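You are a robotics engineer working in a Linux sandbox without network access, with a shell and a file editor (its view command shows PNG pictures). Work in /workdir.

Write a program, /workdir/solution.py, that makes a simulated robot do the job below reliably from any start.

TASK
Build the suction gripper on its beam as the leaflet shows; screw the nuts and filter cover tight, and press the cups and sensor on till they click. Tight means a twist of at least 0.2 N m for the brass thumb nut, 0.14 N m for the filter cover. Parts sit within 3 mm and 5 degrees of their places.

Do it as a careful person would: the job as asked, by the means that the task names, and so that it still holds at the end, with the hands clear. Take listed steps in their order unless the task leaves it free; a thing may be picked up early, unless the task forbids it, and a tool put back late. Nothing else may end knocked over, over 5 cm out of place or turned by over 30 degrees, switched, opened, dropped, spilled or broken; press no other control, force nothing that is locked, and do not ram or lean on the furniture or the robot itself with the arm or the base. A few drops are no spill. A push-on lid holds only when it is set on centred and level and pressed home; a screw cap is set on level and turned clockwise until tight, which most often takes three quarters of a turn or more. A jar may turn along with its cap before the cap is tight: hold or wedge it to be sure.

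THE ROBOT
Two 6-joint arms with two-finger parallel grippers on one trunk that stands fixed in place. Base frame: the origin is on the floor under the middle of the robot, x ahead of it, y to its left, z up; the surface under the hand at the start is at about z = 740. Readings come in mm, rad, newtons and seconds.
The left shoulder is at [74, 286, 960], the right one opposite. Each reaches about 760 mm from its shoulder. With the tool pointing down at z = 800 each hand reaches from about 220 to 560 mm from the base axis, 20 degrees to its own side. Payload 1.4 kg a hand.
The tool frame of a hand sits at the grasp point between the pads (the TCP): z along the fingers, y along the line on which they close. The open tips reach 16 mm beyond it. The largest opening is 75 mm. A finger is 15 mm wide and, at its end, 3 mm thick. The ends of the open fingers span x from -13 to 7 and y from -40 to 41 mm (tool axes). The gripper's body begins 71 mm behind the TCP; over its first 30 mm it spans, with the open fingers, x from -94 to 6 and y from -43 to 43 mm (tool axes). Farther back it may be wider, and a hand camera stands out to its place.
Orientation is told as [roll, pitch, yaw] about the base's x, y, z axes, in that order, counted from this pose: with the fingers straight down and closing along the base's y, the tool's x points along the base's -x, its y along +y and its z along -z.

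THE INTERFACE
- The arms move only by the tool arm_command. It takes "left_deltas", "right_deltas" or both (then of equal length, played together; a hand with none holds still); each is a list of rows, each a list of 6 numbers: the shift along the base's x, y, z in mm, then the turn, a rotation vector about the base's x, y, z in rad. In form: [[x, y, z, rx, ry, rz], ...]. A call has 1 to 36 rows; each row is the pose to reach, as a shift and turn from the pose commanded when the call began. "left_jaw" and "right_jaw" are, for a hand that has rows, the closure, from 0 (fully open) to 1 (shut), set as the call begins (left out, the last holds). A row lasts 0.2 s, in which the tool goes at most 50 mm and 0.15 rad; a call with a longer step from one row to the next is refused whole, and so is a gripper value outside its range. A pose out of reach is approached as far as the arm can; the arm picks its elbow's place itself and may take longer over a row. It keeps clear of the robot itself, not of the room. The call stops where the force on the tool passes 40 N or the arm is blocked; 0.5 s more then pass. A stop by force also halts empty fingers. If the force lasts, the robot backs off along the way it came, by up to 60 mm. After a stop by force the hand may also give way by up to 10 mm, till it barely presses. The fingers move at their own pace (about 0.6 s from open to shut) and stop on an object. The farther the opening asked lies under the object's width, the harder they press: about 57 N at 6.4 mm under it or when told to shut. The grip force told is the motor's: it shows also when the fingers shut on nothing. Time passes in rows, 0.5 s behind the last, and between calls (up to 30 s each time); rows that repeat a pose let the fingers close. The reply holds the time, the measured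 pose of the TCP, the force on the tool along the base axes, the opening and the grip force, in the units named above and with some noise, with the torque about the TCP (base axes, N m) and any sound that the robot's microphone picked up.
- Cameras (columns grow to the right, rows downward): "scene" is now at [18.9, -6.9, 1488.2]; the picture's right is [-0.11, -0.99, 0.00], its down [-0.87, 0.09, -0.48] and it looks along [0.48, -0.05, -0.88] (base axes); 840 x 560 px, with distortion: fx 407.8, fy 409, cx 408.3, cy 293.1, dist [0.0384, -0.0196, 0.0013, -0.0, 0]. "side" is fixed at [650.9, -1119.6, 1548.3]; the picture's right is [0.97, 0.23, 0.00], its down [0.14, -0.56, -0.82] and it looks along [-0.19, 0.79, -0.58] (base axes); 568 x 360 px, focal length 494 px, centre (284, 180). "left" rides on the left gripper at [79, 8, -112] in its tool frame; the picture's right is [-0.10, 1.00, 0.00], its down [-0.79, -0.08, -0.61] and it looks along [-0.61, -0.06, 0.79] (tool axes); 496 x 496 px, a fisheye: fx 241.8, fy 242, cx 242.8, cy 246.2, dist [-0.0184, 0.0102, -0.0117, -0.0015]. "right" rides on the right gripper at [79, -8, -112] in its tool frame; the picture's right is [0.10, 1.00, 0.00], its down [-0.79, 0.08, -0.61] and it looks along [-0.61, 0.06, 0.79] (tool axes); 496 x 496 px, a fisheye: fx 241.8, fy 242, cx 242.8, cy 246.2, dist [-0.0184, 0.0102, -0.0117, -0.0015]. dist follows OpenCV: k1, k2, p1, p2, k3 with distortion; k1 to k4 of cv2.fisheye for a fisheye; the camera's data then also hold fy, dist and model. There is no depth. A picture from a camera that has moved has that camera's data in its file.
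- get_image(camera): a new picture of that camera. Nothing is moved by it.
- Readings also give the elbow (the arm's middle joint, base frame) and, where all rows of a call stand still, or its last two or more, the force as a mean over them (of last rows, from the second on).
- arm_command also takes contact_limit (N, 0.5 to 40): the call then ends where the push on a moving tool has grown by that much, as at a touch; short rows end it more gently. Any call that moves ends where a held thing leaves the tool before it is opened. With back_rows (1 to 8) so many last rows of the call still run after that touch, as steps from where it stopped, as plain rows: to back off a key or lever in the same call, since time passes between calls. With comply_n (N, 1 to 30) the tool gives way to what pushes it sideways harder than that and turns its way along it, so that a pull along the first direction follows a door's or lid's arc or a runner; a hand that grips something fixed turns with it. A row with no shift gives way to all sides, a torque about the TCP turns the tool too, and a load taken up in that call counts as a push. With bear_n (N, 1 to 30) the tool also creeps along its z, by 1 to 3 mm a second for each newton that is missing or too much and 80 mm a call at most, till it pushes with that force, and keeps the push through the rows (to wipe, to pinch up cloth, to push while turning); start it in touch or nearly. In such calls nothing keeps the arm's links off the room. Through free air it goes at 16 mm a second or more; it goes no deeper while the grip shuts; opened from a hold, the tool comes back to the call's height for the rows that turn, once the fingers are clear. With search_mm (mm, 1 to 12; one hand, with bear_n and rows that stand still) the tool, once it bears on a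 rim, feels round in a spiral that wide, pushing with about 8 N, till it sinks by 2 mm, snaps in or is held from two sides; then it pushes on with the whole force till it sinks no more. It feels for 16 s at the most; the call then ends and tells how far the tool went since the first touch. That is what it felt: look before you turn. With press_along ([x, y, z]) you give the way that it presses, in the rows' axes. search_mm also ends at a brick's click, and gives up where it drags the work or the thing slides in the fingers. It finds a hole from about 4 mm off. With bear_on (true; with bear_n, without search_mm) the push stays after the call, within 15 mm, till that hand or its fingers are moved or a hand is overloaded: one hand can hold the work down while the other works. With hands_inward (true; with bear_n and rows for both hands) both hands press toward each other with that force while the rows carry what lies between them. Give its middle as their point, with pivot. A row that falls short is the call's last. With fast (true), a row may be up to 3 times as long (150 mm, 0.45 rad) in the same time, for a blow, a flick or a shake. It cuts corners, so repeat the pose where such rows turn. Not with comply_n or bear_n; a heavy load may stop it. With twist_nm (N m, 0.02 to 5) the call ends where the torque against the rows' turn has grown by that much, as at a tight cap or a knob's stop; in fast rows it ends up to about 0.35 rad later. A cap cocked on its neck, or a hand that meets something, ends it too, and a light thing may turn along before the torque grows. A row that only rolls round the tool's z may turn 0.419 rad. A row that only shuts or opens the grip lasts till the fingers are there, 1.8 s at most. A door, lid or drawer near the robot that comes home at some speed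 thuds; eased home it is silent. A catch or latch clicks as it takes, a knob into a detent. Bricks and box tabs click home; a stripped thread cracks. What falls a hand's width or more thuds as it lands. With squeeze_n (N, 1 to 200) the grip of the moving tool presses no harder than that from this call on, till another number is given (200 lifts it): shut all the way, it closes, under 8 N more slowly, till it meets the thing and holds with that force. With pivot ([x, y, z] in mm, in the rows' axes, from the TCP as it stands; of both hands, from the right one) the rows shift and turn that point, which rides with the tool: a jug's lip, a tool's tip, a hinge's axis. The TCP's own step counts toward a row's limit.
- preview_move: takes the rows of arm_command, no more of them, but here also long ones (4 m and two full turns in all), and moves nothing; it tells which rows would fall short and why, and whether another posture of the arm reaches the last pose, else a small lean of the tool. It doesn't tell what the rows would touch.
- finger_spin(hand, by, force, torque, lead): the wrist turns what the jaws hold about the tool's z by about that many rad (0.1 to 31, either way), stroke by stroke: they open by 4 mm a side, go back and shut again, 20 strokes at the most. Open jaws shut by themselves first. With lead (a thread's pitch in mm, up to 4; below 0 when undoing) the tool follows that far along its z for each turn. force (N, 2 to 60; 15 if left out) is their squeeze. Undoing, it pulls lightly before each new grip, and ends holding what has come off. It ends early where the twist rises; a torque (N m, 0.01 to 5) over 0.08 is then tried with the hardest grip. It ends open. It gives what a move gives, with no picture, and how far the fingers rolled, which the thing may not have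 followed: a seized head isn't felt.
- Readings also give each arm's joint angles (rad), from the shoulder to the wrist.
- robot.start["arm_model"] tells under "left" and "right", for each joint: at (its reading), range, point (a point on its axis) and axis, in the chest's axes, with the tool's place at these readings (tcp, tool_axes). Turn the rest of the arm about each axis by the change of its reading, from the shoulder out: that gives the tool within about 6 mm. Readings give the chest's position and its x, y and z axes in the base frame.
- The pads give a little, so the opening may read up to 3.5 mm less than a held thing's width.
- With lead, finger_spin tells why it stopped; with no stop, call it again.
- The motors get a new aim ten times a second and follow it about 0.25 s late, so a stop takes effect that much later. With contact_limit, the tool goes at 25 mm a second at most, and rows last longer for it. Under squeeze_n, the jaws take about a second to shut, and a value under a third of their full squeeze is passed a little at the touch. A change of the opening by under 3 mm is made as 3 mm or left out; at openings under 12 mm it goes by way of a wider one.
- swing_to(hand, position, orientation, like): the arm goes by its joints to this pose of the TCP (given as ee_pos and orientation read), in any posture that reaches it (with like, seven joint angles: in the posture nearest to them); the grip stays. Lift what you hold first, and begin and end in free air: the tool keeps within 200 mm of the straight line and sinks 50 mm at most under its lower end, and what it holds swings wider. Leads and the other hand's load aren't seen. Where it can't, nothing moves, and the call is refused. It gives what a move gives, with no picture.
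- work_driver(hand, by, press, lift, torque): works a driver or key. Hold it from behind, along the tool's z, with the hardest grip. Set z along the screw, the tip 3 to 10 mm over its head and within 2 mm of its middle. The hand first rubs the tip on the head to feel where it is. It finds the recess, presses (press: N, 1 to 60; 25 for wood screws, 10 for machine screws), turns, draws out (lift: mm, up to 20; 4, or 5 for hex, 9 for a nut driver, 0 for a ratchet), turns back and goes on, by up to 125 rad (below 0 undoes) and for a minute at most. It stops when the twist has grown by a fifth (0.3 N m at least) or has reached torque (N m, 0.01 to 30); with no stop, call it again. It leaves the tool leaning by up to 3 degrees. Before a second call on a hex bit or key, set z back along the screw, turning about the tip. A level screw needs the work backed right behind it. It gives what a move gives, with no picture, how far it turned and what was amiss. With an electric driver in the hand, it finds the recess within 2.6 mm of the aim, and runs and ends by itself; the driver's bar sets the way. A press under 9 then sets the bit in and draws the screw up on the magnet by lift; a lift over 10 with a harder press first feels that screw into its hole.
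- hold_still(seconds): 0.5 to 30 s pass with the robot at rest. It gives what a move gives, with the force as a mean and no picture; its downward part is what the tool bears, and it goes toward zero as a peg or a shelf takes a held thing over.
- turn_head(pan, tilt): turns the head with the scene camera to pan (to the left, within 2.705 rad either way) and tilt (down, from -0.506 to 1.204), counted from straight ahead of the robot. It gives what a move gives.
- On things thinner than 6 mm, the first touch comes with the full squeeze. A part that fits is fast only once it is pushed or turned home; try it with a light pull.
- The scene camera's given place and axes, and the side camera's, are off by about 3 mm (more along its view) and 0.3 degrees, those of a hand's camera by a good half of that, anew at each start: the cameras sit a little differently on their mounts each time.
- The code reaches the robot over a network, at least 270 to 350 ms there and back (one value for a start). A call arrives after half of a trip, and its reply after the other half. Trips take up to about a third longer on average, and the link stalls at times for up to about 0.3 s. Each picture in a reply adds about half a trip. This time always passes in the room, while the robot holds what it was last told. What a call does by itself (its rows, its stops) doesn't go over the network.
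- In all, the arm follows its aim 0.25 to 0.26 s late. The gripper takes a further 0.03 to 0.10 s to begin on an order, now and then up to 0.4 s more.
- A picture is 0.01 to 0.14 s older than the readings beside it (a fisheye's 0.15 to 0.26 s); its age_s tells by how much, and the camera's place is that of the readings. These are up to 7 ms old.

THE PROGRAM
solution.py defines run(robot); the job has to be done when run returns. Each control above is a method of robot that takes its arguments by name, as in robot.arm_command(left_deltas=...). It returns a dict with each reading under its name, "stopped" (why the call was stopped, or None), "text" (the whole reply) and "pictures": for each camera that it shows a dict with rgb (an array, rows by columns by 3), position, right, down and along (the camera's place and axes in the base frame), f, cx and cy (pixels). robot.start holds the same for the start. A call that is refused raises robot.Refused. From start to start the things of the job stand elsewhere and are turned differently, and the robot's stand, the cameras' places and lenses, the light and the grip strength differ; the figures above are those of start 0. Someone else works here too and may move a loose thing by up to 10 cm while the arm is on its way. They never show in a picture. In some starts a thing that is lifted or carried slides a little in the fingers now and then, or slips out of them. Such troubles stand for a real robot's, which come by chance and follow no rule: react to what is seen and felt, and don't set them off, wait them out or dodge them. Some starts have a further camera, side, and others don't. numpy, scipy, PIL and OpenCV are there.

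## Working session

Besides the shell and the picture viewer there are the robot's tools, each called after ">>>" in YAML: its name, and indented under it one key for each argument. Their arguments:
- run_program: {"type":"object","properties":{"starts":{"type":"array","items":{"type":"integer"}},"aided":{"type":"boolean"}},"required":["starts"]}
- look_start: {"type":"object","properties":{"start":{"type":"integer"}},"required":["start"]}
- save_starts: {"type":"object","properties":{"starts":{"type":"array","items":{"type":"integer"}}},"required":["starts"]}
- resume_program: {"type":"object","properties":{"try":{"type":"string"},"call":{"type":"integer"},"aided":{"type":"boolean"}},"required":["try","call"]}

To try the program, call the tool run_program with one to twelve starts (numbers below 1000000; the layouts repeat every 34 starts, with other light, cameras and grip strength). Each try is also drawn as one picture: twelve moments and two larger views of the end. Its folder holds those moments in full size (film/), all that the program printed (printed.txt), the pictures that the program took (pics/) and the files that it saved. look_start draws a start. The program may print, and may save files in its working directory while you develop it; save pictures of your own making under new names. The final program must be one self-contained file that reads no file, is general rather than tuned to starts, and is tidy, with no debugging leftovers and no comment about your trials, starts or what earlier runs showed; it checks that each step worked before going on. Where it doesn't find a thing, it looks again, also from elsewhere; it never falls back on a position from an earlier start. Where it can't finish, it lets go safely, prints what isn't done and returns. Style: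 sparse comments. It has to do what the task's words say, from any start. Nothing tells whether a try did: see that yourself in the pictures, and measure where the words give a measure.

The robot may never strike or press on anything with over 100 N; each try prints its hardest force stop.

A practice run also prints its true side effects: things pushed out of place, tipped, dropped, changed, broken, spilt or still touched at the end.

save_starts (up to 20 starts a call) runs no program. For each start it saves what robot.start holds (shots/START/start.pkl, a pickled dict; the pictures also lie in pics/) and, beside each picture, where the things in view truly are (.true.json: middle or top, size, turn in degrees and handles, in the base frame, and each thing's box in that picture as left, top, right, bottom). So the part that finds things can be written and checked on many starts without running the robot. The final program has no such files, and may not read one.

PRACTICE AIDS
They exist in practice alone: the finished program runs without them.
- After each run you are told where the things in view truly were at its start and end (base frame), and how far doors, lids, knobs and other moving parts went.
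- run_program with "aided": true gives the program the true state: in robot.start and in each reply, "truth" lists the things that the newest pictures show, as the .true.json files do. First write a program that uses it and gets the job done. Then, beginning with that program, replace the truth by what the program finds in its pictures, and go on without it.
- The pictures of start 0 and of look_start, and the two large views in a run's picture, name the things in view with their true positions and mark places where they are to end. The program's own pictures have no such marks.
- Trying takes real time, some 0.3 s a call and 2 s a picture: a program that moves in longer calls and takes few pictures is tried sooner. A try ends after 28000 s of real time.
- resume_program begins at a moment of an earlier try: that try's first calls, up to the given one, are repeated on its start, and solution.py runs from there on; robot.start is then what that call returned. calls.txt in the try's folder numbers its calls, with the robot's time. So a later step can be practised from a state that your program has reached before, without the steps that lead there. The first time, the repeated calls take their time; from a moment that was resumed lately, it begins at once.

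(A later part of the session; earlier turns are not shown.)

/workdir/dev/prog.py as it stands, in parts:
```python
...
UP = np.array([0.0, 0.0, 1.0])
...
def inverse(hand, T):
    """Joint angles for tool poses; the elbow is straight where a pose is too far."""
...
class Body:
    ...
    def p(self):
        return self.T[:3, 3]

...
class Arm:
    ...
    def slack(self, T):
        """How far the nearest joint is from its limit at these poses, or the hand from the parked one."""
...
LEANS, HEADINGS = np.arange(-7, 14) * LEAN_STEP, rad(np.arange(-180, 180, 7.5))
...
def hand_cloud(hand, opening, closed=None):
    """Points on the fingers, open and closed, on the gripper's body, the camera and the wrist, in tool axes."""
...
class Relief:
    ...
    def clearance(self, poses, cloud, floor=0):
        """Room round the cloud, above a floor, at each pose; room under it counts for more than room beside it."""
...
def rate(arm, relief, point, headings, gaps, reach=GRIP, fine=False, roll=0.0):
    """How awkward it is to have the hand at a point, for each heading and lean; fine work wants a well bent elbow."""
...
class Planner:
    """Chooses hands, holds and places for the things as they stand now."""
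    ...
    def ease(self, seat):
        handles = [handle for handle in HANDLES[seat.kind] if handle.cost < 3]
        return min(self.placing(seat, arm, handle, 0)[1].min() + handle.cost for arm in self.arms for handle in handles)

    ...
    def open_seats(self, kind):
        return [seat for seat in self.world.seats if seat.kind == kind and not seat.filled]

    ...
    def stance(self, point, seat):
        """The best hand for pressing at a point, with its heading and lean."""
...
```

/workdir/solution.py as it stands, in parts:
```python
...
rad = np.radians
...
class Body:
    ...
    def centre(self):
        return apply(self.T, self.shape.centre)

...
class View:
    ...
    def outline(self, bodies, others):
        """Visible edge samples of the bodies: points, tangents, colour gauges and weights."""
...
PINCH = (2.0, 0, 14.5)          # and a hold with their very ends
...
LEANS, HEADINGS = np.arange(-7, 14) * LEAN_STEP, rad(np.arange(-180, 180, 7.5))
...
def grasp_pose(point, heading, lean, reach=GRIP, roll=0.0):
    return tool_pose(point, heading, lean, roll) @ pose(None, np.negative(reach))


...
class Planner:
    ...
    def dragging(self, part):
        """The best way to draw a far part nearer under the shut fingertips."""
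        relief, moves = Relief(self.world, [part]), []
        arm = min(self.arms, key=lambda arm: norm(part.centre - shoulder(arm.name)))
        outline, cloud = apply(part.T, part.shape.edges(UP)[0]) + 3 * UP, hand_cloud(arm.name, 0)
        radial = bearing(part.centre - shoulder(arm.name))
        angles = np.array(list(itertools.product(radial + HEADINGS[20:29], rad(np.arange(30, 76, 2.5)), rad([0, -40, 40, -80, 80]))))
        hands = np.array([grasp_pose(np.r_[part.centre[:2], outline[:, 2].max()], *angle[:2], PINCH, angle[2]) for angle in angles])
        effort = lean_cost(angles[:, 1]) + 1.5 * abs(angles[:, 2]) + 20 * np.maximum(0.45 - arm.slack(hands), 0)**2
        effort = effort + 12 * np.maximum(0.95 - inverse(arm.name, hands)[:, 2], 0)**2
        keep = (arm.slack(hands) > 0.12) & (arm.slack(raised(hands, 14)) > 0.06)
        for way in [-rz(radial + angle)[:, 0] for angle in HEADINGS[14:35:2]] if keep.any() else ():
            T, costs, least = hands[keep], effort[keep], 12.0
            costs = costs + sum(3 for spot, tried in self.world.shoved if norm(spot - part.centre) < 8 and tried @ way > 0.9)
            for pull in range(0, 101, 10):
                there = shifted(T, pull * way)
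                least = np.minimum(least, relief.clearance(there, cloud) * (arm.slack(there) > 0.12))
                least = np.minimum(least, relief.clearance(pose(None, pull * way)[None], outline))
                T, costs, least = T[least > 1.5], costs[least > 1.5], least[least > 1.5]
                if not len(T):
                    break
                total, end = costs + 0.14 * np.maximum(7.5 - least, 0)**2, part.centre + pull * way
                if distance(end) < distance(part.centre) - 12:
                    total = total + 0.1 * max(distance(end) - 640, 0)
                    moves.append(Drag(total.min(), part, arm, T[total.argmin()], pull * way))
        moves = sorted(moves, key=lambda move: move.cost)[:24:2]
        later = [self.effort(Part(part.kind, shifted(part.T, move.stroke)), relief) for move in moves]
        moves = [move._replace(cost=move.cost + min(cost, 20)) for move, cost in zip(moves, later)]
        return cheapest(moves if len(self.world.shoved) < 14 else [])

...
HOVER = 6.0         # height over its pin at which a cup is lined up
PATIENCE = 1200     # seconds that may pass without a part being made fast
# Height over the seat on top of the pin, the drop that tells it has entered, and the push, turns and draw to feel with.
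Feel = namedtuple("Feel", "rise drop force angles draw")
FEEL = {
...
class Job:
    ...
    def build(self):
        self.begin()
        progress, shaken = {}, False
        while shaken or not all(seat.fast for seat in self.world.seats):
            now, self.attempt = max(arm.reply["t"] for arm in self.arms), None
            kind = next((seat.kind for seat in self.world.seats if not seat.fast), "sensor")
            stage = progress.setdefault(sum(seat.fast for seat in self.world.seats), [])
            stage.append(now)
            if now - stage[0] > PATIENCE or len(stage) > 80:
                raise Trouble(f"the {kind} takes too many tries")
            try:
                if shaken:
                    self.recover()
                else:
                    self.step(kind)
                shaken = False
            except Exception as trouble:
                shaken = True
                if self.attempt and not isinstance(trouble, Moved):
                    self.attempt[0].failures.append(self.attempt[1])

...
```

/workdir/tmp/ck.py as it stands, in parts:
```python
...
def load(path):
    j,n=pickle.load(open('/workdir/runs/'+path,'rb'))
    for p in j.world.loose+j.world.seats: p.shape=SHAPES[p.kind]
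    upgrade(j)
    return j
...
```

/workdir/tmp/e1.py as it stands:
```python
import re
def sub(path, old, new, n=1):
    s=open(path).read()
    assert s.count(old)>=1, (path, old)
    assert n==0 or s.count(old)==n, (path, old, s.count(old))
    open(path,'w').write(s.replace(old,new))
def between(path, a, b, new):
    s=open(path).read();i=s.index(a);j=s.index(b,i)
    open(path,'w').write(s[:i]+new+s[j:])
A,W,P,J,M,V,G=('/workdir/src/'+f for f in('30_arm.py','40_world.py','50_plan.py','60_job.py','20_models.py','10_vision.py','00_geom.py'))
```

```bash
cd /workdir/tmp; cat > ed91.py <<'EOF'
from e1 import *
sub(P,"""        angles = np.array(list(itertools.product(radial + HEADINGS[20:29], rad(np.arange(30, 76, 2.5)), rad([0, -40, 40, -80, 80]))))
        hands = np.array([grasp_pose(np.r_[part.centre[:2], outline[:, 2].max()], *angle[:2], PINCH, angle[2]) for angle in angles])
""","""        leans, rolls = rad(np.arange(30, 76, 2.5)), rad([0, -40, 40, -80, 80])
        angles = np.array(list(itertools.product(radial + HEADINGS[20:29], leans, rolls)))
        top = np.r_[part.centre[:2], outline[:, 2].max()]
        hands = np.array([grasp_pose(top, heading, lean, PINCH, roll) for heading, lean, roll in angles])
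""")
sub(J,"""PATIENCE = 1200     # seconds that may pass without a part being made fast
""","""PATIENCE = 1200     # seconds that may pass without a part being made fast
TIME_LIMIT = 5400   # and for the whole job
""")
sub(J,"if now - stage[0] > PATIENCE or len(stage) > 80:","if now - stage[0] > PATIENCE or now > TIME_LIMIT or len(stage) > 80:")
EOF
python3 ed91.py; cd ..; python3 build.py; python3 build.py final; python3 dev/lint.py solution.py; grep -n -E "note\(|snap\(|true_of|describe|traceback|deg\(|open\(|pickle|truth|print\(" solution.py; grep -n "#" solution.py | grep -v -- "-----" | cut -c1-170; cat tmp/ck.py; ls runs/054_start119/ck | sort -n | tail -5
```

```text
unused globals ['run']
unused methods []
stored, never read []
unknown attrs ['MARGINS', 'OFFSETS', 'STEP']
long lines 0 lines 2923
2920:        print("Stopped:", trouble)
2923:    print("Not done: " + ", ".join(left) if left else "The suction gripper is built.")
21:TABLE, TABLE_SEEN = 740.0, 741.0    # where things rest, and where the surface is seen
22:PLATFORM = 168, 865                 # front edge and top of the platform that carries the arms
124:WRIST = np.array([-44, 0, -166.3])  # tool axes
671:IN_HAND = {**SHAPES, "cup": Shape(BELLOWS + [spot("mouth", 23, 10.6)])}    # the fingers shade a cup's mouth
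728:FLEX = np.array([0, 1.2, -2.0, 10.0, 0, 0]) * 1e-3          # rad per N m, between reading and link
730:INWARD = rad(70)                                            # the trunk stops the first joint soon after
731:STIFFNESS = np.array([80.0, 80.0, 80.0, 10.0, 10.0, 10.0])  # N m per rad
732:# What is learnt of an arm: joint offsets, their local drift, its base's shift against the beam, its camera's turn.
737:PRESSES = ((19, 0.1), (23, 0.1), (25, 0.25), (28, 0), (28, 0.35), (32, 0.15))    # N, and the share that goes outward
738:PARK = np.array([270.0, 330, 980])                          # of the left hand
740:# Outline of the open right gripper as its camera sees it: segments in tool axes.
748:# A finger from its inner face outward: (z, x from, x to, thickness).
911:        stretched = goal[2] < 0.62     # a nearly straight elbow follows late
1034:            # Each press rises and falls within one call, since a call must not end far from its aim.
1097:            leap = abs(best.x[1] - fit.x[1]) > 15 and fit.score > 0.4      # the beam's holes repeat along it
1189:SLIDES = (0, -12, 12, -24, 24, -36, 36)     # a cross arm's picture fits nearly as well when slid along its length
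1490:GRIP = (1.0, 0, 8)              # tool axes: the middle of a hold
1491:TIP = (6.0, 0, 15.5)            # where the shut fingers press
1492:PINCH = (2.0, 0, 14.5)          # and a hold with their very ends
1495:FAR = 680                       # a part farther than this from the shoulders is hard to take
1496:RELAY = 3.0                     # cost of setting a part down and taking it up again
1498:# A handle closes along one of the part's axes, on something round where the axis is None, or askew on a lying part.
1617:        elbow = np.minimum(elbow - 0.1, np.c_[elbow[:, :1], elbow[:, :-1]])     # the part may slide by a step of lean
1703:            steep = 0.15 * (np.maximum(LEANS - rad(30), 0) / LEAN_STEP)**2 * (seat.kind == "cup")   # its tilt shows poorly
2033:CUP_HOLD = 20.5     # opening that holds a cup without closing its bore
2034:HOVER = 6.0         # height over its pin at which a cup is lined up
2035:PATIENCE = 1200     # seconds that may pass without a part being made fast
2036:TIME_LIMIT = 5400   # and for the whole job
2037:# Height over the seat on top of the pin, the drop that tells it has entered, and the push, turns and draw to feel with.
2047:# How far a hole may be from where it is seen, and how far off it still takes its pin: along and across the heading.
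2049:LOOSE_HEIGHT = {"cross arm": 2, "nut": 9, "cup": 6.5, "filter": 2.5, "cover": 9, "sensor": 4.5}   # when just set on
2052:# Where the left hand looks from: x and y from the beam, z, heading in rad and lean in degrees.
2082:    # ---- moving
2108:            cloud = np.vstack([cloud, load - 0.15 * np.outer(norm(load - GRIP, axis=1), start[2, :3])])     # it may droop
2144:    # ---- looking
2299:        # A cup's size in the picture tells its range poorly, and shows it too far when seen from the side.
2356:    # ---- handling
2391:        # The tips may meet the table before the hand is thought to be down.
2578:            level = stand[2] - stand[0] * ray[2] / ray[0]      # errors of range cancel in this
2753:                stopped, seen = stopped or seen - 0.4 < height < 1.5, height      # the fingers may slip on a part that is home
2830:    # ---- the whole
import sys,pickle;sys.path.insert(0,'/workdir/dev');import prog;from prog import *
sys.modules['prog']=prog
def load(path):
    j,n=pickle.load(open('/workdir/runs/'+path,'rb'))
    for p in j.world.loose+j.world.seats: p.shape=SHAPES[p.kind]
    upgrade(j)
    return j
def upgrade(j):
    if hasattr(prog,'upgrade_job'): prog.upgrade_job(j)
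def showholds(P,p,rel=None):
    for h in P.holds(p,rel or Relief(P.world,p)):
        i,k=lowest_index(h.costs);print('   ',h.arm.name,h.handle.point,h.handle.axis,h.handle.lift,h.opening,round(np.degrees(wrap(h.headings[i]))),round(np.degrees(LEANS[k])),h.costs[i,k].round(1))
1496.pkl
1504.pkl
1512.pkl
1520.pkl
1528.pkl
```

```bash
cd /workdir; cat src/10_vision.py
```

```text
# ---------------------------------------------------------------- solids

COLOUR = dict(table=(180, 172, 140), alu=(160, 165, 170), jig=(75, 85, 92), steel=(150, 152, 152),
              black=(35, 35, 37), brass=(150, 120, 50), blue=(45, 90, 155), red=(160, 50, 42),
              yellow=(190, 155, 45), cover=(72, 76, 82), white=(185, 190, 186), plate=(135, 143, 148),
              lens=(70, 32, 28), bore=(85, 68, 25), paper=(200, 196, 178), mouth=(62, 18, 16))
EVEN = dict(red=0.68, mouth=0.68, white=0.8, yellow=0.75)


def corners(x, y, z):
    return np.array(list(itertools.product(x, y, z)), float)


class Box:
    def __init__(self, paint, x, y, z):
        self.paint = paint
        self.lo, self.hi = np.sort(np.array([x, y, z], float), 1).T
        self.centre = (self.lo + self.hi) / 2
        self.radius, self.hull = norm(self.hi - self.centre), corners(x, y, z)
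        points, tangents = [], []
        for a in range(3):
            b, c = (a + 1) % 3, (a + 2) % 3
            n = max(round((self.hi[a] - self.lo[a]) / 2.5), 1)
            for u, v in itertools.product((self.lo[b], self.hi[b]), (self.lo[c], self.hi[c])):
                X = np.zeros((n, 3))
                X[:, a], X[:, b], X[:, c] = self.lo[a] + (np.arange(n) + 0.5) / n * (self.hi[a] - self.lo[a]), u, v
                points.append(X)
                tangents.append(np.tile(np.eye(3)[a], (n, 1)))
        self.outline = np.vstack(points), np.vstack(tangents)

    def edges(self, eye):
        return self.outline

    def hit(self, eye, D):
        D = np.where(abs(D) < 1e-9, 1e-9, D)
        a, b = (self.lo - eye) / D, (self.hi - eye) / D
        near = np.minimum(a, b)
        t, face = near.max(1), near.argmax(1)
        ok = (t < np.maximum(a, b).min(1)) & (t > 0)
        return np.where(ok, t, np.inf), -np.sign(D) * (face[:, None] == np.arange(3))

    def distance(self, X):
        d = np.maximum(self.lo - X, X - self.hi)
        return norm(np.maximum(d, 0), axis=1) + np.minimum(d.max(1), 0)


class Cone:
    """A truncated cone or cylinder along z."""

    def __init__(self, paint, xy, z0, z1, r0, r1=None):
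        self.paint = paint
        self.base, self.h = np.array([*xy, z0], float), z1 - z0
        self.r0, self.r1 = r0, r0 if r1 is None else r1
        self.slope = (self.r1 - r0) / self.h
        self.centre = self.base + UP * self.h / 2
        self.radius = np.hypot(self.h / 2, max(r0, self.r1))
        a = np.linspace(0, 2 * np.pi, 16, endpoint=False)
        rings = [np.c_[r * np.cos(a), r * np.sin(a), 0 * a + z] for z, r in ((0, r0), (self.h, self.r1))]
        self.hull = np.vstack(rings) + self.base

    def edges(self, eye):
        points, tangents = [], []
        for z, r in ((0, self.r0), (self.h, self.r1)):
            a = np.linspace(0, 2 * np.pi, int(max(4 * r, 8)), endpoint=False)
            points.append(np.c_[r * np.cos(a), r * np.sin(a), 0 * a + z])
            tangents.append(np.c_[-np.sin(a), np.cos(a), 0 * a])
        o = eye - self.base
        spread = np.arccos(np.clip((self.r0 + self.slope * o[2]) / (np.hypot(o[0], o[1]) + 1e-9), -1, 1))
        n = int(max(self.h / 1.3, 1))
        z = (np.arange(n) + 0.5) * self.h / n
        r = self.r0 + self.slope * z
        for a in np.arctan2(o[1], o[0]) + np.array([-spread, spread]):
            points.append(np.c_[r * np.cos(a), r * np.sin(a), z])
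            tangents.append(np.tile(unit([self.slope * np.cos(a), self.slope * np.sin(a), 1]), (n, 1)))
        return np.vstack(points) + self.base, np.vstack(tangents)

    def hit(self, eye, D):
        o = eye - self.base
        r = self.r0 + self.slope * o[2]
        a = D[:, 0]**2 + D[:, 1]**2 - (self.slope * D[:, 2])**2
        a = np.where(abs(a) < 1e-9, 1e-9, a)
        b = D[:, 0] * o[0] + D[:, 1] * o[1] - r * self.slope * D[:, 2]
        disc = b * b - a * (o[0]**2 + o[1]**2 - r * r)
        t = (-b - np.sqrt(np.maximum(disc, 0))) / a
        P = o + t[:, None] * D
        t = np.where((disc > 0) & (t > 0) & (P[:, 2] >= 0) & (P[:, 2] <= self.h), t, np.inf)
        N = unit(np.c_[P[:, :2], -self.slope * np.hypot(P[:, 0], P[:, 1])])
        if not 0 <= o[2] <= self.h:
            z, r, sign = (self.h, self.r1, 1) if o[2] > self.h else (0, self.r0, -1)
            s = (z - o[2]) / np.where(abs(D[:, 2]) < 1e-9, 1e-9, D[:, 2])
            cap = (s > 0) & (np.hypot(o[0] + s * D[:, 0], o[1] + s * D[:, 1]) < r)
            t = np.where(cap, s, t)
            N[cap] = sign * UP
        return t, N

    def distance(self, X):
        X = X - self.base
        side = np.hypot(X[:, 0], X[:, 1]) - self.r0 - self.slope * np.clip(X[:, 2], 0, self.h)
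        end = np.maximum(-X[:, 2], X[:, 2] - self.h)
        return np.hypot(np.maximum(side, 0), np.maximum(end, 0)) + np.minimum(np.maximum(side, end), 0)


class Shape:
    def __init__(self, solids):
        self.solids, self.hull = solids, np.vstack([s.hull for s in solids])
        self.centre = (self.hull.min(0) + self.hull.max(0)) / 2
        self.radius = norm(self.hull - self.centre, axis=1).max() + 0.5

    def edges(self, eye):
        points, tangents = zip(*(s.edges(eye) for s in self.solids))
        return np.vstack(points), np.vstack(tangents)

    def distance(self, X):
        return np.min([s.distance(X) for s in self.solids], 0)


class Body:
    """A shape at a pose."""

    def __init__(self, shape, T):
        self.shape, self.T = shape, T

    @property
    def p(self):
        return self.T[:3, 3]

    @property
    def centre(self):
        return apply(self.T, self.shape.centre)

    def edges(self, eye):
        P, G = self.shape.edges(apply(inv(self.T), eye))
        return apply(self.T, P), G @ self.T[:3, :3].T

    def moved(self, D):
        return Body(self.shape, D @ self.T)


def rays_near(solid, eye, D):
    v = solid.centre - eye
    spare = v @ v - solid.radius**2
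    return np.flatnonzero(D @ v > np.sqrt(spare) - 1e-6) if spare > 0 else np.arange(len(D))


def shading(paint, normals, up):
    """Brightness of a paint; some show no steady edges between their faces, and a lying filter has dark ends."""
    if paint == "white" and abs(up[2]) < 0.7:
        return 1.0 - 0.5 * abs(normals[:, 2])
    return EVEN.get(paint, 0.68 + 0.32 * (normals @ up))


def cast(bodies, eye, D):
    """Depth and expected colour along rays, and the index of the body met (-1: table, -2: bare steel)."""
    depth = np.where(D[:, 2] < -1e-3, (TABLE_SEEN - eye[2]) / np.minimum(D[:, 2], -1e-3), 1e5)
    colour = np.tile(np.array(COLOUR["table"], float), (len(D), 1))
    who = np.full(len(D), -1)
    for i, body in enumerate(bodies):
        R = body.T[:3, :3]
        o, local = (eye - body.p) @ R, D @ R
        near = rays_near(body.shape, o, local)
        local = local[near]
        for solid in body.shape.solids if len(near) else ():
            k = rays_near(solid, o, local)
            if len(k):
                t, N = solid.hit(o, local[k])
                front = t < depth[near[k]]
                k = near[k[front]]
                depth[k], who[k] = t[front], -2 if solid.paint == "steel" else i
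                colour[k] = np.outer(shading(solid.paint, N[front], R[2]), COLOUR[solid.paint])
    return depth, colour, who


# ---------------------------------------------------------------- pictures

class Lens:
    def __init__(self, picture):
        self.f = np.array([picture["f"], picture.get("fy", picture["f"])])
        self.c = np.array([picture["cx"], picture["cy"]])
        self.dist = np.r_[picture.get("dist", []), np.zeros(5)][:5]
        self.fisheye = picture.get("model") == "fisheye"
        self.size = np.array(picture["rgb"].shape[1::-1])

    def project(self, X):
        x, y, z, d = X[..., 0], X[..., 1], X[..., 2], self.dist
        if self.fisheye:
            r = np.hypot(x, y) + 1e-9
            t = np.minimum(np.arctan2(r, z), 1.3)
            t2 = t * t
            k = t * (1 + t2 * (d[0] + t2 * (d[1] + t2 * (d[2] + t2 * d[3])))) / r
            u, v = x * k, y * k
        else:
            u, v = x / np.maximum(z, 1e-3), y / np.maximum(z, 1e-3)
            r2 = np.minimum(u * u + v * v, 2.0)
            k = 1 + r2 * (d[0] + r2 * (d[1] + r2 * d[4]))
            u, v = (u * k + 2 * d[2] * u * v + d[3] * (r2 + 2 * u * u),
                    v * k + d[2] * (r2 + 2 * v * v) + 2 * d[3] * u * v)
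        return np.stack([u, v], -1) * self.f + self.c

    def rays(self, uv):
        uv = np.asarray(uv, float)
        a = (uv - self.c) / self.f
        for _ in range(5):
            t = norm(a, axis=-1, keepdims=True) + 1e-9
            D = np.concatenate([a * np.sin(t) / t, np.cos(t)] if self.fisheye else [a, 0 * t + 1], -1)
            a = a + (uv - self.project(D)) / self.f
        return unit(D)

    def across(self, M, points, tangents):
        """Image points of edge samples under the pose M, and their image normals."""
        uv = self.project(apply(M, points))
        return uv, unit(self.project(apply(M, points + 0.1 * tangents)) - uv) @ [[0, 1], [-1, 0]]


def balanced(rgb):
    """The picture scaled so that the table top has its usual colour."""
    image = rgb.astype(np.float32)
    r, g, b = cv2.split(cv2.blur(image, (5, 5)))
    top = (r > 1.08 * b) & (r < 1.9 * b) & (g > 0.8 * r) & (g < 1.08 * r) & (g > 45)
    if top.sum() > 500:
        top &= g >= np.percentile(g[top], 40)
        image *= (np.array(COLOUR["table"]) / np.median(image[top], 0)).astype(np.float32)
    return image


def sample(image, uv):
    uv = uv.astype(np.float32)
    return cv2.remap(image, uv[..., 0], uv[..., 1], cv2.INTER_LINEAR, borderMode=cv2.BORDER_REPLICATE)


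def subdued(c):
    return c - 0.55 * c.mean(-1, keepdims=True)


def gauge(a, b):
    """Colour weights under which the step from a to b reads 1; blind to shade beside a strong colour."""
    sat_a, sat_b = (np.ptp(c, axis=1) / c.max(1) for c in (a, b))
    pale, step = unit(np.where((sat_a > sat_b)[:, None], b, a)), b - a
    hue = step - pale * (step * pale).sum(1, keepdims=True)
    strong = (np.maximum(sat_a, sat_b) > 0.5) & (norm(hue, axis=1) > 8)
    d = unit(np.where(strong[:, None], hue + 0.08 * step, subdued(subdued(step))))
    return d / np.maximum((d * step).sum(1, keepdims=True), 1)


def match(image, uv, normals, gauges, reach):
    """Offset of the likeliest edge along each normal, and its quality."""
    s = np.arange(-reach - 1, reach + 1.05, 0.5)
    line = uv[:, None] + s[None, :, None] * normals[:, None]
    along = (normals @ [[0, -1], [1, 0]])[:, None]
    v = np.einsum("nsc,nc->ns", sum(sample(image, line + k * along) for k in (-1, 0, 1)) / 3, gauges)
    s, slope = s[2:-2], 0.8 * (v[:, 4:] - v[:, :-4] + 2 * (v[:, 3:-1] - v[:, 1:-3]))
    quality = np.minimum(slope, 1.0) - 0.25 * np.clip(slope - 2, 0, 2)
    peak = np.zeros(slope.shape, bool)
    peak[:, 1:-1] = (slope[:, 1:-1] >= slope[:, :-2]) & (slope[:, 1:-1] > slope[:, 2:]) & (quality[:, 1:-1] > 0.15)
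    merit = peak * np.sqrt(np.maximum(quality, 0)) * np.exp(-0.5 * (s / (0.7 * reach))**2)
    i, j = np.arange(len(uv)), np.clip(merit.argmax(1), 1, len(s) - 2)
    left, mid, right = slope[i, j - 1], slope[i, j], slope[i, j + 1]
    offset = s[j] + 0.5 * np.clip(0.5 * (left - right) / np.minimum(left - 2 * mid + right, -1e-6), -0.5, 0.5)
    return offset, np.where(merit[i, j] > 0, np.clip(quality[i, j] * 1.5, 0, 1), 0)


def behind_platform(eye, X):
    """Whether the robot's platform hides points on the table from an eye."""
    over, back = eye[..., 2] - PLATFORM[1] - 5, PLATFORM[0] + 5 - eye[..., 0]
    return (back > 0) & (back * (eye[..., 2] - X[..., 2]) > over * (X[..., 0] - eye[..., 0]))


class Fit:
    """Result of an edge fit: the twist x about a centre, as a pose D, and the picture's information on it."""

    def __init__(self, x, centre, info=None, score=0.0, count=0.0):
        self.x, self.D, self.score, self.count = x, twist(x, centre), score, count
        self.info = np.zeros((6, 6)) if info is None else info


class View:
    def __init__(self, picture, camera=None):
        self.lens, self.image = Lens(picture), balanced(picture["rgb"])
        U, _, V = np.linalg.svd(np.c_[picture["right"], picture["down"], picture["along"]])
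        self.told = pose(U @ V, picture["position"])
        self.C = self.told if camera is None else camera
        free = np.zeros(self.image.shape[:2], np.uint8)
        free[4:-4, 4:-4] = 1
        if self.lens.fisheye:
            free &= cv2.circle(0 * free, tuple(int(n) for n in self.lens.size // 2), int(self.lens.size[0] / 2), 1, -1)
        self.free = free

    @property
    def eye(self):
        return self.C[:3, 3]

    def displaced(self, D):
        """The view as it would be if the whole room were moved by D."""
        view = copy.copy(self)
        view.C = inv(D) @ self.C
        return view

    def project(self, X):
        return self.lens.project(apply(inv(self.C), X))

    def rays(self, uv):
        return self.lens.rays(uv) @ self.C[:3, :3].T

    def shows(self, X):
        ij = np.clip(np.round(self.project(X)).astype(int), 0, self.lens.size - 1)
        return (self.free[ij[..., 1], ij[..., 0]] > 0) & ((X - self.eye) @ self.C[:3, 2] > 0) & ~behind_platform(self.eye, X)

    def balance(self, centre):
        """Scales the colours again, by the table top round a point."""
        P = centre + corners(range(-240, 91, 10), range(-420, 421, 10), [0])
        P = P[self.shows(P) & (norm(P - self.eye, axis=1) < 450)]
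        if len(P) > 150:
            c = sample(cv2.blur(self.image, (3, 3)), self.project(P)[None])[0] + 1
            warmth = np.log(c[:, 0] / c[:, 2])
            keep = (warmth > 0.12) & (warmth < 0.7) & (c[:, 1] > 0.8 * c[:, 0]) & (c[:, 1] > 70)
            if keep.sum() > 80:
                c = c[keep]
                gain = np.array(COLOUR["table"]) / np.median(c / c[:, 1:2], 0) / np.percentile(c[:, 1], 70)
                self.image *= gain.astype(np.float32)

    def hide(self, corners, margin=2):
        """Leaves out what lies behind the convex hull of these points."""
        t = np.linspace(0, 1, 5)[:, None, None, None]
        uv = self.project((corners[:, None] * t + corners[None] * (1 - t)).reshape(-1, 3))
        hull = cv2.convexHull(np.round(np.clip(uv, -5000, 5000)).astype(np.int32))
        cv2.fillConvexPoly(self.free, hull, 0)
        cv2.polylines(self.free, [hull], True, 0, 2 * margin)

    def outline(self, bodies, others):
        """Visible edge samples of the bodies: points, tangents, colour gauges and weights."""
        P, G = map(np.vstack, zip(*(body.edges(self.eye) for body in bodies)))
        seen = self.shows(P)
        P, G = P[seen], G[seen]
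        P[:, 2] = np.maximum(P[:, 2], TABLE_SEEN)
        uv, far = self.project(P), norm(P - self.eye, axis=1)
        along = (self.project(P + 0.1 * G) - uv) * 10
        n, span = unit(along) @ [[0, 1], [-1, 0]], norm(along, axis=1)
        D = np.vstack([unit(P - self.eye)] + [self.rays(uv + k * n) for k in (-0.3, 0.3, -2.2, 2.2)])
        depth, colour, who = cast(bodies + others, self.eye, D)
        depth, colour, shiny = depth.reshape(5, -1), colour.reshape(5, -1, 3), who.reshape(5, -1) == -2
        g = gauge(colour[1], colour[2])
        clutter = np.maximum(abs(((colour[3] - colour[1]) * g).sum(1)), abs(((colour[4] - colour[2]) * g).sum(1)))
        ok = ((depth[0] > far - 0.3) & (norm(subdued(colour[2] - colour[1]), axis=1) > 14) & (clutter < 0.7)
              & ~shiny[1] & ~shiny[2] & (span * far / self.lens.f[0] > 0.25))
        return P[ok], G[ok], g[ok], np.minimum(span[ok] * 1.2, 1.0)

    def merits(self, outline, X, width):
        """How well the picture's edges suit an outline with its points at each of the places X."""
        P, G, gauges, weight = outline
        uv, n = self.project(X), width * self.lens.across(inv(self.C), P, G)[1]
        step = ((sample(self.image, uv + n) - sample(self.image, uv - n)) * gauges).sum(2)
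        return (np.clip(step, -0.2, 0.7) * self.shows(X)) @ weight

    def slide(self, bodies, others, reach):
        """The shift along the first body's y, and toward the eye, that suits the cross edges best."""
        outline, way = self.outline(bodies, others), bodies[0].T[:3, 1]
        outline = [a[abs(outline[1] @ way) < 0.9] for a in outline]
        nearer = unit(np.cross(way, np.cross(self.eye - bodies[0].centre, way)))
        shifts = corners(range(-reach, reach + 1), range(-12, 13, 3), [0])[:, :2] @ [way, nearer]
        return shifts[self.merits(outline, outline[0] + shifts[:, None], 1.3).argmax()] if outline[3].sum() > 12 else 0 * way

    def scatter(self, bodies, others, spread, centre, count):
        """The most promising of many twists drawn from the spread."""
        outline, random = self.outline(bodies, others), np.random.default_rng(0)
        keep = random.random(len(outline[3])) < outline[3] * 130 / max(outline[3].sum(), 1)
        if keep.sum() < 20:
            return []
        outline, x = [a[keep] for a in outline], random.multivariate_normal(np.zeros(6), spread, 2500)
        X = (outline[0] - centre) @ Rotation.from_rotvec(-x[:, 3:]).as_matrix() + (centre + x[:, :3])[:, None]
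        return x[np.argsort(-self.merits(outline, X.astype(np.float32), 1.7))[:count]]

    def fit(self, bodies, others, spread, reaches=(4, 3, 2, 2), centre=None, start=None, room=False):
        """Moves the bodies, or the room with them, till their edges lie on the picture's; spread is the prior on that twist."""
        centre = bodies[0].p if centre is None else centre
        spread = np.asarray(spread, float)
        prior = np.diag(spread**-2.0) if spread.ndim == 1 else np.linalg.inv(spread)
        x = np.zeros(6) if start is None else np.array(start, float)
        W, drawn = inv(self.C), None
        for reach in reaches:
            D = twist(x, centre)
            if drawn is None or abs(self.lens.project(apply(W @ D, P)) - drawn).max() > 2.5:
                view, now = (self.displaced(D), bodies) if room else (self, [b.moved(D) for b in bodies])
                P, G, gauges, weight = view.outline(now, others)
                if len(P) < 8:
                    return Fit(x, centre)
                drawn, slop = view.project(P), np.hypot(1, 0.45 * self.lens.f[0] / norm(P - view.eye, axis=1))
                if not room:
                    P, G = apply(inv(D), P), G @ D[:3, :3]
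            uv, n = self.lens.across(W @ D, P, G)
            offset, quality = match(self.image, uv, n, gauges, reach)
            steps = np.diag([1e-2] * 3 + [1e-4] * 3)
            J = np.stack([((self.lens.project(apply(W @ twist(x + e, centre), P)) - uv) * n).sum(1) / e.sum()
                          for e in steps], 1)
            scale, dx = np.maximum(0.3 * reach, 0.55 * slop), np.zeros(6)
            for _ in range(4):
                w = quality * weight / (1 + ((offset - J @ dx) / scale)**2)**2 / (1.6 * np.maximum(1, scale))**2
                info = (J.T * w) @ J
                dx = np.linalg.solve(info + prior, (J.T * w) @ offset - prior @ x)
            x = x + dx
        agree = quality * np.exp(-0.5 * ((offset - J @ dx) / (0.64 * slop))**2)
        return Fit(x, centre, info, float(weight @ agree / weight.sum()), float(weight.sum()))


def locate(views, body, others, spread, reaches):
    """Fits a body in one view after another. Returns the mean score."""
    doubt, noise = np.diag(np.square(spread)), np.diag(np.minimum(spread, [1.5, 1.5, 1.0, 0.015, 0.015, 0.015])**2)
    scores = []
    for view in views:
        S = doubt + noise
        fit = view.fit([body], others, S, reaches, body.centre)
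        W = np.linalg.inv(S)
        body.T = twist(doubt @ W @ fit.x, body.centre) @ body.T
        doubt = doubt - doubt @ (W - W @ np.linalg.solve(fit.info + W, W)) @ doubt
        scores.append((fit.score * fit.count, fit.count))
    return sum(s for s, _ in scores) / (sum(n for _, n in scores) + 5)
```

```bash
cd /workdir/tmp; cat f2.py; echo ------; cat f3.py; echo -----; ls ../shots | tr '\n' ' '; ls ../runs | grep -E "start(16|50|84)$"
```

```text
from ck import *
import time
j=load('054_start119/ck/735.pkl');w=j.world;w.shoved=[]
for xy,b in [((557,125),0),((571,114),40),((573,101),80),((576,96),120),((569,91),30),((554,68),45),((545,116),90),((540,24),0),((560,-69),45),((530,-30),60),((440,24),50)]:
    p=w.resting('cup',rz(rad(b))@ry(rad(82)),np.array(xy,float));w.loose.append(p);t=time.time()
    P=Planner(w,j.arms);m=P.freeing(p)
    if not m.part: m=P.next_move('cup')
    print(xy,round(time.time()-t,1),'s',describe(m));w.loose.remove(p)
j=load('054_start119/ck/932.pkl');w=j.world
p=w.resting('cup',rz(rad(45))@ry(rad(82)),np.array([554,68.]));w.loose.append(p)
print(describe(Planner(w,j.arms).next_move('cup')))
j=load('054_start104/ck/142.pkl');w=j.world
w.loose=[p for p in w.loose if not(p.kind=='nut' and norm(p.centre[:2]-(763,202))<5)]
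print(describe(Planner(w,j.arms).next_move('cross arm')))
j=load('054_start119/ck/30.pkl');m=topple(j,Planner(j.world,j.arms),[p for p in j.world.loose if p.kind=='cup']);print(describe(m))
------
from ck import *
import time
from multiprocessing import Pool
j=load('054_start119/ck/735.pkl');w=j.world;w.shoved=[]
def one(a):
    xy,b=a
    p=w.resting('cup',rz(rad(b))@ry(rad(82)),np.array(xy,float));w.loose.append(p);t=time.time()
    P=Planner(w,j.arms);m=P.freeing(p);e=P.effort(p,Relief(w,[p]))
    sh=[] if m.part else list(P.shoves(p))
    w.loose.remove(p)
    return f"{xy} e={e:.1f} {time.time()-t:.1f}s "+(describe(m)[:150] if m.part else 'NONE shoves %d %s'%(len(sh),sorted({(round(s.cost,1),tuple(s.stroke[:2].round())) for s in sh})[:4]))
cases=[((x,y),40) for x in (535,550,565) for y in (24,17)]+[((560,-69),45),((530,-30),60)]
with Pool(2) as pool:
    for r in pool.map(one,cases): print(r)
-----
0 1 10 11 12 13 14 15 16 17 18 19 2 20 21 22 23 24 25 26 27 28 29 3 30 31 32 33 34 35 4 5 6 7 8 9 050_start50
```

```bash
cd /workdir/tmp; ls ../runs/050_start50 ../runs/050_start50/ck | head -30; grep -E "=====|TROUBLE|beam" ../runs/050_start50/log.txt | cut -c1-200 | head -30; cat r1.py; python3 - <<'EOF'
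import json,glob
for s in range(34):
    f=glob.glob(f'/workdir/shots/{s}/pics/*scene*.true.json') or glob.glob(f'/workdir/shots/{s}/**/*.true.json',recursive=True)
    T=json.load(open(f[0]))
    if s==16: print(f, T if len(str(T))<4000 else str(T)[:4000])
EOF
```

```text
../runs/050_start50:
calls.pkl
calls.txt
ck
film
film.png
log.txt
pics
printed.txt
solution.py
v

../runs/050_start50/ck:
1038.pkl
1079.pkl
1094.pkl
1121.pkl
1141.pkl
1193.pkl
1213.pkl
1238.pkl
1280.pkl
1290.pkl
1318.pkl
1329.pkl
1365.pkl
1375.pkl
1406.pkl
1422.pkl
1442.pkl
   0    0.0 beam 0.84 [640.29  28.06 740.  ]
  43  121.2 ===== RAKE cup [ 778. -179.]  15.2 cross arm at [504. 124.] tilt 0 right h((0, -56, 22), 0, 0) o38 pick(89,50) -> [ 706. -201.] (17,50)
  47  135.3 TROUBLE Moved('a part nearby has been moved') 
  57  163.7 ===== RAKE cup [ 778. -179.]  15.2 cross arm at [503. 123.] tilt 0 right h((0, -56, 22), 0, 0) o38 pick(89,50) -> [ 706. -201.] (17,50)
  87  230.4 ===== unload   7.6 cross arm at [ 694. -205.] tilt 3 right h((0, -56, 22), 0, 0) o36 pick(17,45) -> [ 460. -200.] (0,45)
 103  262.4 =====   3.7 cross arm at [449. 119.] tilt 0 right h((0, 0, 22), 0, 0) o38 pick(99,45) -> SEAT [ 640. -111.] (0,45)
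 191  421.8 =====   4.0 cross arm at [449. 283.] tilt 0 left h((0, 0, 22), 0, 0) o38 pick(84,40) -> SEAT [640. 167.] (0,40)
 216  473.9 =====   5.7 cross arm at [527. 324.] tilt 0 left h((0, 0, 22), 0, 0) o38 pick(87,45) -> SEAT [640.  74.] (0,45)
 247  532.3 =====   5.3 nut       at [588. -41.] tilt 0 right h((0, 0, 13), None, 0) o42 pick(22,30) -> [422.  72.] (45,30)
 265  571.9 =====   6.4 cross arm at [ 519. -200.] tilt 0 right h((0, 0, 22), 0, 0) o38 pick(0,55) -> SEAT [640. -18.] (0,55)
 299  638.7 =====   1.9 nut       at [577. 214.] tilt 0 left h((0, 0, 13), None, 0) o42 pick(-22,40) -> SEAT [640. 167.] (-15,40)
 431 1001.8 =====   2.6 nut       at [423.  71.] tilt 0 right h((0, 0, 13), None, 0) o42 pick(45,40) -> SEAT [ 640. -111.] (15,40)
 645 1619.5 TROUBLE Trouble('the nut is not tight') 
 712 1822.4 =====   3.0 nut       at [710. 367.] tilt 0 left h((0, 0, 13), None, 0) o42 pick(7,45) -> SEAT [640.  74.] (-22,45)
 867 2232.6 =====   9.2 nut       at [571. 325.] tilt 43 left h((0, 0, 13), None, 0) o42 pick(0,35) -> [422.  72.] (-30,-5)
 884 2266.1 =====   4.2 nut       at [421.  75.] tilt 0 right h((0, 0, 13), None, 0) o42 pick(45,50) -> SEAT [640. -18.] (22,50)
 930 2362.6 TROUBLE Trouble('the right arm fell short') 
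1038 2687.8 =====   4.9 cup       at [533.  -8.] tilt 0 left h((0, 0, 13), None, 0) o39 pick(-30,50) -> SEAT [696. 167.] (-15,50)
1094 2781.8 =====   5.7 cup       at [ 496. -254.] tilt 0 right h((0, 0, 13), None, 0) o39 pick(7,55) -> SEAT [ 696. -111.] (15,55)
1141 2870.0 =====   7.6 cup       at [398.  13.] tilt 0 left h((0, 0, 13), None, 0) o39 pick(-38,55) -> SEAT [696.  74.] (-15,55)
1213 3004.1 =====  20.7 cup       at [ 711. -199.] tilt 0 right h((0, 0, 13), None, 0) o39 pick(38,50) -> [ 488. -300.] (0,50)
1238 3058.1 =====   0.6 cup       at [392. 274.] tilt 0 left h((0, 0, 13), None, 0) o39 pick(-7,30) -> SEAT [584. 167.] (-15,30)
1290 3143.4 =====   0.8 cup       at [ 407. -232.] tilt 0 right h((0, 0, 13), None, 0) o39 pick(7,30) -> SEAT [ 584. -111.] (22,30)
1329 3211.2 =====   1.9 cup       at [ 441. -367.] tilt 0 right h((0, 0, 13), None, 0) o39 pick(-7,40) -> SEAT [584. -18.] (30,40)
1375 3287.1 =====   4.2 cup       at [ 489. -298.] tilt 0 right h((0, 0, 13), None, 0) o39 pick(0,20) -> [420.  70.] (45,20)
1406 3350.3 =====   4.2 cup       at [420.  70.] tilt 0 left h((0, 0, 13), None, 0) o39 pick(-30,20) -> [512. 178.] (-15,20)
1422 3385.2 =====   4.2 cup       at [512. 177.] tilt 0 left h((0, 0, 13), None, 0) o39 pick(-15,20) -> [528. 288.] (0,20)
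1442 3420.7 =====   4.2 cup       at [525. 287.] tilt 0 left h((0, 0, 13), None, 0) o39 pick(0,20) -> [512. 175.] (-15,20)
1473 3478.3 =====   4.2 cup       at [511. 178.] tilt 0 left h((0, 0, 13), None, 0) o39 pick(-15,20) -> [435. 298.] (0,20)
1490 3509.0 =====   4.2 cup       at [434. 297.] tilt 0 left h((0, 0, 13), None, 0) o39 pick(0,20) -> [512. 175.] (-15,20)
from ck import *
import time
for path in sys.argv[1:]:
    j=load(path);w=j.world;P=Planner(w,j.arms)
    print(path,'beam',w.beam.p,[s.kind[:3] for s in w.fitted])
    bare=Relief(w,w.loose)
    for p in w.loose:
        d=distance(p.centre)
        if d>675:
            t=time.time();m=P.dragging(p)
            print('  ',p.kind,p.centre.round(),round(np.degrees(tilt_of(p.T))),'dist',round(d),'effort bare',round(P.effort(p,bare),1),'now',round(P.effort(p,Relief(w,[p])),1),round(time.time()-t,1),'s')
            if m.part: print('     ',describe(m),'after',P.effort(Part(p.kind,shifted(p.T,m.stroke)),Relief(w,[p])))
    kind=next((s.kind for s in w.seats if not s.fast))
    if any(p.kind==kind for p in w.loose):
        m=P.next_move(kind);print('  next',describe(m) if m.part else None)
['/workdir/shots/16/pics/000_scene.true.json'] {'time_s': 0.0, 'things': [{'name': 'blue cross arm', 'centre': [451.0, 118.0, 763.0], 'size': [22.0, 140.0, 47.0], 'yaw': 9.0, 'tilt': 0, 'foot_top_z': [740.0, 787.0], 'box': [326, 285, 355, 337]}, {'name': 'blue cross arm', 'centre': [506.0, 122.0, 763.0], 'size': [22.0, 140.0, 47.0], 'yaw': -1.0, 'tilt': 0, 'foot_top_z': [740.0, 787.0], 'box': [368, 283, 385, 335]}, {'name': 'blue cross arm', 'centre': [450.0, 281.0, 763.0], 'size': [22.0, 140.0, 47.0], 'yaw': -6.0, 'tilt': 0, 'foot_top_z': [740.0, 787.0], 'box': [328, 257, 350, 300]}, {'name': 'blue cross arm', 'centre': [529.0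, 322.0, 763.0], 'size': [22.0, 140.0, 47.0], 'yaw': -3.0, 'tilt': 0, 'foot_top_z': [740.0, 787.0], 'box': [378, 250, 390, 291]}, {'name': 'white filter element', 'centre': [555.0, -337.0, 751.0], 'size': [16.0, 15.0, 22.0], 'yaw': 19.0, 'tilt': 0, 'foot_top_z': [740.0, 762.0], 'box': [441, 472, 458, 502]}, {'name': 'brass thumb nut', 'centre': [580.0, 213.0, 747.0], 'size': [26.0, 24.0, 14.0], 'yaw': -173.0, 'tilt': 0, 'foot_top_z': [740.0, 754.0], 'box': [411, 292, 426, 305]}, {'name': 'red suction cup', 'centre': [783.0, -127.0, 751.0], 'size': [22.0, 21.0, 23.0], 'yaw': -153.0, 'tilt': 0, 'foot_top_z': [740.0, 763.0], 'box': [600, 369, 620, 392]}, {'name': 'red suction cup', 'centre': [394.0, 272.0, 751.0], 'size': [22.0, 21.0, 23.0], 'yaw': 87.0, 'tilt': 0, 'foot_top_z': [740.0, 763.0], 'box': [300, 280, 313, 296]}, {'name': 'brass thumb nut', 'centre': [591.0, -41.0, 747.0], 'size': [26.0, 24.0, 14.0], 'yaw': 69.0, 'tilt': 0, 'foot_top_z': [740.0, 754.0], 'box': [436, 353, 455, 368]}, {'name': 'red suction cup', 'centre': [536.0, -8.0, 759.0], 'size': [22.0, 21.0, 23.0], 'yaw': -118.0, 'tilt': 0, 'foot_top_z': [748.0, 771.0], 'box': [393, 333, 411, 354]}, {'name': 'red suction cup', 'centre': [442.0, -367.0, 751.0], 'size': [22.0, 21.0, 23.0], 'yaw': 103.0, 'tilt': 0, 'foot_top_z': [740.0, 763.0], 'box': [313, 493, 339, 528]}, {'name': 'brass thumb nut', 'centre': [573.0, 324.0, 751.0], 'size': [26.0, 24.0, 14.0], 'yaw': 112.0, 'tilt': 47, 'foot_top_z': [734.0, 768.0], 'box': [402, 269, 415, 283]}, {'name': 'red suction cup', 'centre': [409.0, -233.0, 751.0], 'size': [22.0, 21.0, 23.0], 'yaw': -42.0, 'tilt': 0, 'foot_top_z': [740.0, 763.0], 'box': [286, 421, 309, 450]}, {'name': 'red suction cup', 'centre': [401.0, 12.0, 751.0], 'size': [22.0, 21.0, 23.0], 'yaw': -114.0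, 'tilt': 0, 'foot_top_z': [740.0, 763.0], 'box': [294, 335, 311, 356]}, {'name': 'brass thumb nut', 'centre': [715.0, 367.0, 747.0], 'size': [26.0, 24.0, 14.0], 'yaw': 17.0, 'tilt': 0, 'foot_top_z': [740.0, 754.0], 'box': [475, 265, 489, 276]}, {'name': 'red suction cup', 'centre': [782.0, -178.0, 751.0], 'size': [22.0, 21.0, 23.0], 'yaw': 152.0, 'tilt': 0, 'foot_top_z': [740.0, 763.0], 'box': [614, 387, 635, 412]}]}
```

```bash
cd /workdir/tmp; cat > l16.py <<'EOF'
from ck import *
j=load('050_start50/ck/1213.pkl');w=j.world;P=Planner(w,j.arms)
for s in P.open_seats('cup'): print(s.p.round(), round(P.ease(s),1))
seat=max(P.open_seats('cup'),key=lambda s:s.p[0])
arm=j.arms[1];point=seat.p+13*UP
print(arm.base,np.degrees(arm.offset))
hs=rad(np.arange(-15,61,7.5))
print('leans',np.degrees(LEANS[13:]))
for h in hs:
    T=np.array([grasp_pose(point,h,l) for l in LEANS[13:]])
    print(round(np.degrees(h)),'slack',arm.slack(T),'elbow',inverse(arm.name,T)[:,2],'room',P.relief.clearance(T,hand_cloud(arm.name,35)))
print(rate(arm,P.relief,point,hs,[35],fine=True)[:,13:])
print(rate(arm,P.relief,point,hs,[35],fine=False)[:,13:])
print('press',[np.degrees(x) for x in P.stance(seat.p+23*UP,seat)[1:]])
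j=load('050_start50/ck/30.pkl') if os.path.exists('/workdir/runs/050_start50/ck/30.pkl') else None
EOF
python3 l16.py; ls ../runs/050_start50/ck | sort -n | head; python3 r1.py 050_start50/ck/103.pkl
```

```text
[696. -18. 813.] 15.1
[ 584. -111.  813.] 0.6
[584. -18. 813.] 1.9
[584.  74. 813.] 0.9
[584. 167. 813.] 0.4
[-11.9    5.67   3.96] [ 0.34 -0.51  0.38 -2.16  1.54 -3.8 ]
leans [30. 35. 40. 45. 50. 55. 60. 65.]
-15 slack [-0.07 -0.07 -0.07 -0.07 -0.07 -0.07 -0.07 -0.07] elbow [0.24 0.24 0.24 0.24 0.24 0.24 0.24 0.43] room [12. 12. 12. 12. 12. 12. 12. 12.]
-7 slack [-0.07 -0.07 -0.07 -0.07 -0.07 -0.07 -0.07  0.34] elbow [0.24 0.24 0.24 0.24 0.24 0.24 0.5  0.76] room [12.   12.   12.   12.   12.   12.   12.    8.75]
0 slack [-0.07 -0.07 -0.07 -0.07 -0.07 -0.07  0.3   0.52] elbow [0.24 0.24 0.24 0.24 0.24 0.35 0.74 0.92] room [12.   12.   12.   12.   12.   12.   12.    8.75]
7 slack [-0.07 -0.07 -0.07 -0.07 -0.07  0.06  0.44  0.62] elbow [0.24 0.24 0.24 0.24 0.24 0.61 0.86 1.01] room [12.   12.   12.   12.   12.   12.   12.    8.75]
15 slack [-0.07 -0.07 -0.07 -0.07 -0.07  0.23  0.51  0.68] elbow [0.24 0.24 0.24 0.24 0.24 0.7  0.92 1.07] room [12.   11.53 12.   12.   12.   12.   12.   12.  ]
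22 slack [-0.07 -0.07 -0.07 -0.07 -0.07  0.27  0.54  0.7 ] elbow [0.24 0.24 0.24 0.24 0.24 0.73 0.95 1.09] room [12.   12.   12.   12.   12.   12.   12.    6.25]
30 slack [-0.07 -0.07 -0.07 -0.07 -0.07  0.24  0.52  0.69] elbow [0.24 0.24 0.24 0.24 0.24 0.72 0.93 1.08] room [12.   12.   12.   12.   12.    1.25  0.    0.  ]
38 slack [-0.07 -0.07 -0.07 -0.07 -0.07  0.11  0.46  0.63] elbow [0.24 0.24 0.24 0.24 0.24 0.65 0.89 1.04] room [12. 12. 12. 12. 12.  0.  0.  0.]
45 slack [-0.07 -0.07 -0.07 -0.07 -0.07 -0.07  0.33  0.54] elbow [0.24 0.24 0.24 0.24 0.24 0.49 0.79 0.96] room [12.   12.   12.   12.   12.    6.25  6.25  0.  ]
53 slack [-0.07 -0.07 -0.07 -0.07 -0.07 -0.07 -0.07  0.37] elbow [0.24 0.24 0.24 0.24 0.24 0.24 0.62 0.83] room [12.   12.   12.   12.   12.   12.   12.    1.25]
60 slack [-0.07 -0.07 -0.07 -0.07 -0.07 -0.07 -0.07 -0.07] elbow [0.24 0.24 0.24 0.24 0.24 0.24 0.24 0.6 ] room [12.   12.   12.   12.   12.   12.    1.25  0.  ]
[[  inf   inf   inf   inf   inf   inf   inf   inf]
 [  inf   inf   inf   inf   inf   inf   inf  6.2 ]
 [  inf   inf   inf   inf   inf   inf  7.91  3.74]
 [  inf   inf   inf   inf   inf   inf  4.15  3.11]
 [  inf   inf   inf   inf   inf 10.09  3.34  2.91]
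 [  inf   inf   inf   inf   inf  9.52  3.1   3.07]
 [  inf   inf   inf   inf   inf   inf   inf   inf]
 [  inf   inf   inf   inf   inf   inf   inf   inf]
 [  inf   inf   inf   inf   inf   inf  5.97   inf]
 [  inf   inf   inf   inf   inf   inf   inf   inf]
 [  inf   inf   inf   inf   inf   inf   inf   inf]]
[[ inf  inf  inf  inf  inf  inf  inf  inf]
 [ inf  inf  inf  inf  inf  inf  inf 3.67]
 [ inf  inf  inf  inf  inf  inf 3.34 2.93]
 [ inf  inf  inf  inf  inf  inf 2.4  2.87]
 [ inf  inf  inf  inf  inf 3.91 2.27 2.83]
 [ inf  inf  inf  inf  inf 3.15 2.25 3.04]
 [ inf  inf  inf  inf  inf  inf  inf  inf]
 [ inf  inf  inf  inf  inf  inf  inf  inf]
 [ inf  inf  inf  inf  inf  inf 3.15  inf]
 [ inf  inf  inf  inf  inf  inf  inf  inf]
 [ inf  inf  inf  inf  inf  inf  inf  inf]]
press [np.float64(22.5), np.float64(65.0)]
30.pkl
49.pkl
97.pkl
191.pkl
216.pkl
247.pkl
265.pkl
299.pkl
324.pkl
431.pkl
Traceback (most recent call last):
  File "/workdir/tmp/r1.py", line 4, in <module>
    j=load(path);w=j.world;P=Planner(w,j.arms)
  File "/workdir/tmp/ck.py", line 4, in load
    j,n=pickle.load(open('/workdir/runs/'+path,'rb'))
                    ~~~~^^^^^^^^^^^^^^^^^^^^^^^^^^^^
FileNotFoundError: [Errno 2] No such file or directory: '/workdir/runs/050_start50/ck/103.pkl'
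```

```bash
cd /workdir/tmp; timeout 200 python3 r1.py 050_start50/ck/97.pkl 050_start50/ck/1442.pkl
```

```text
050_start50/ck/97.pkl beam [640.29  28.06 740.  ] []
   cup [ 779. -128.  752.] 0 dist 738 effort bare inf now inf 0.3 s
  next   3.7 cross arm at [449. 119.] tilt 0 right h((0, 0, 22), 0, 0) o38 pick(99,45) -> SEAT [ 640. -111.] (0,45)
050_start50/ck/1442.pkl beam [640.29  28.06 740.  ] ['cro', 'cro', 'cro', 'cro', 'nut', 'nut', 'nut', 'nut', 'cup', 'cup', 'cup', 'cup', 'cup', 'cup']
   cup [ 779. -128.  752.] 0 dist 738 effort bare inf now inf 0.3 s
  next None
```

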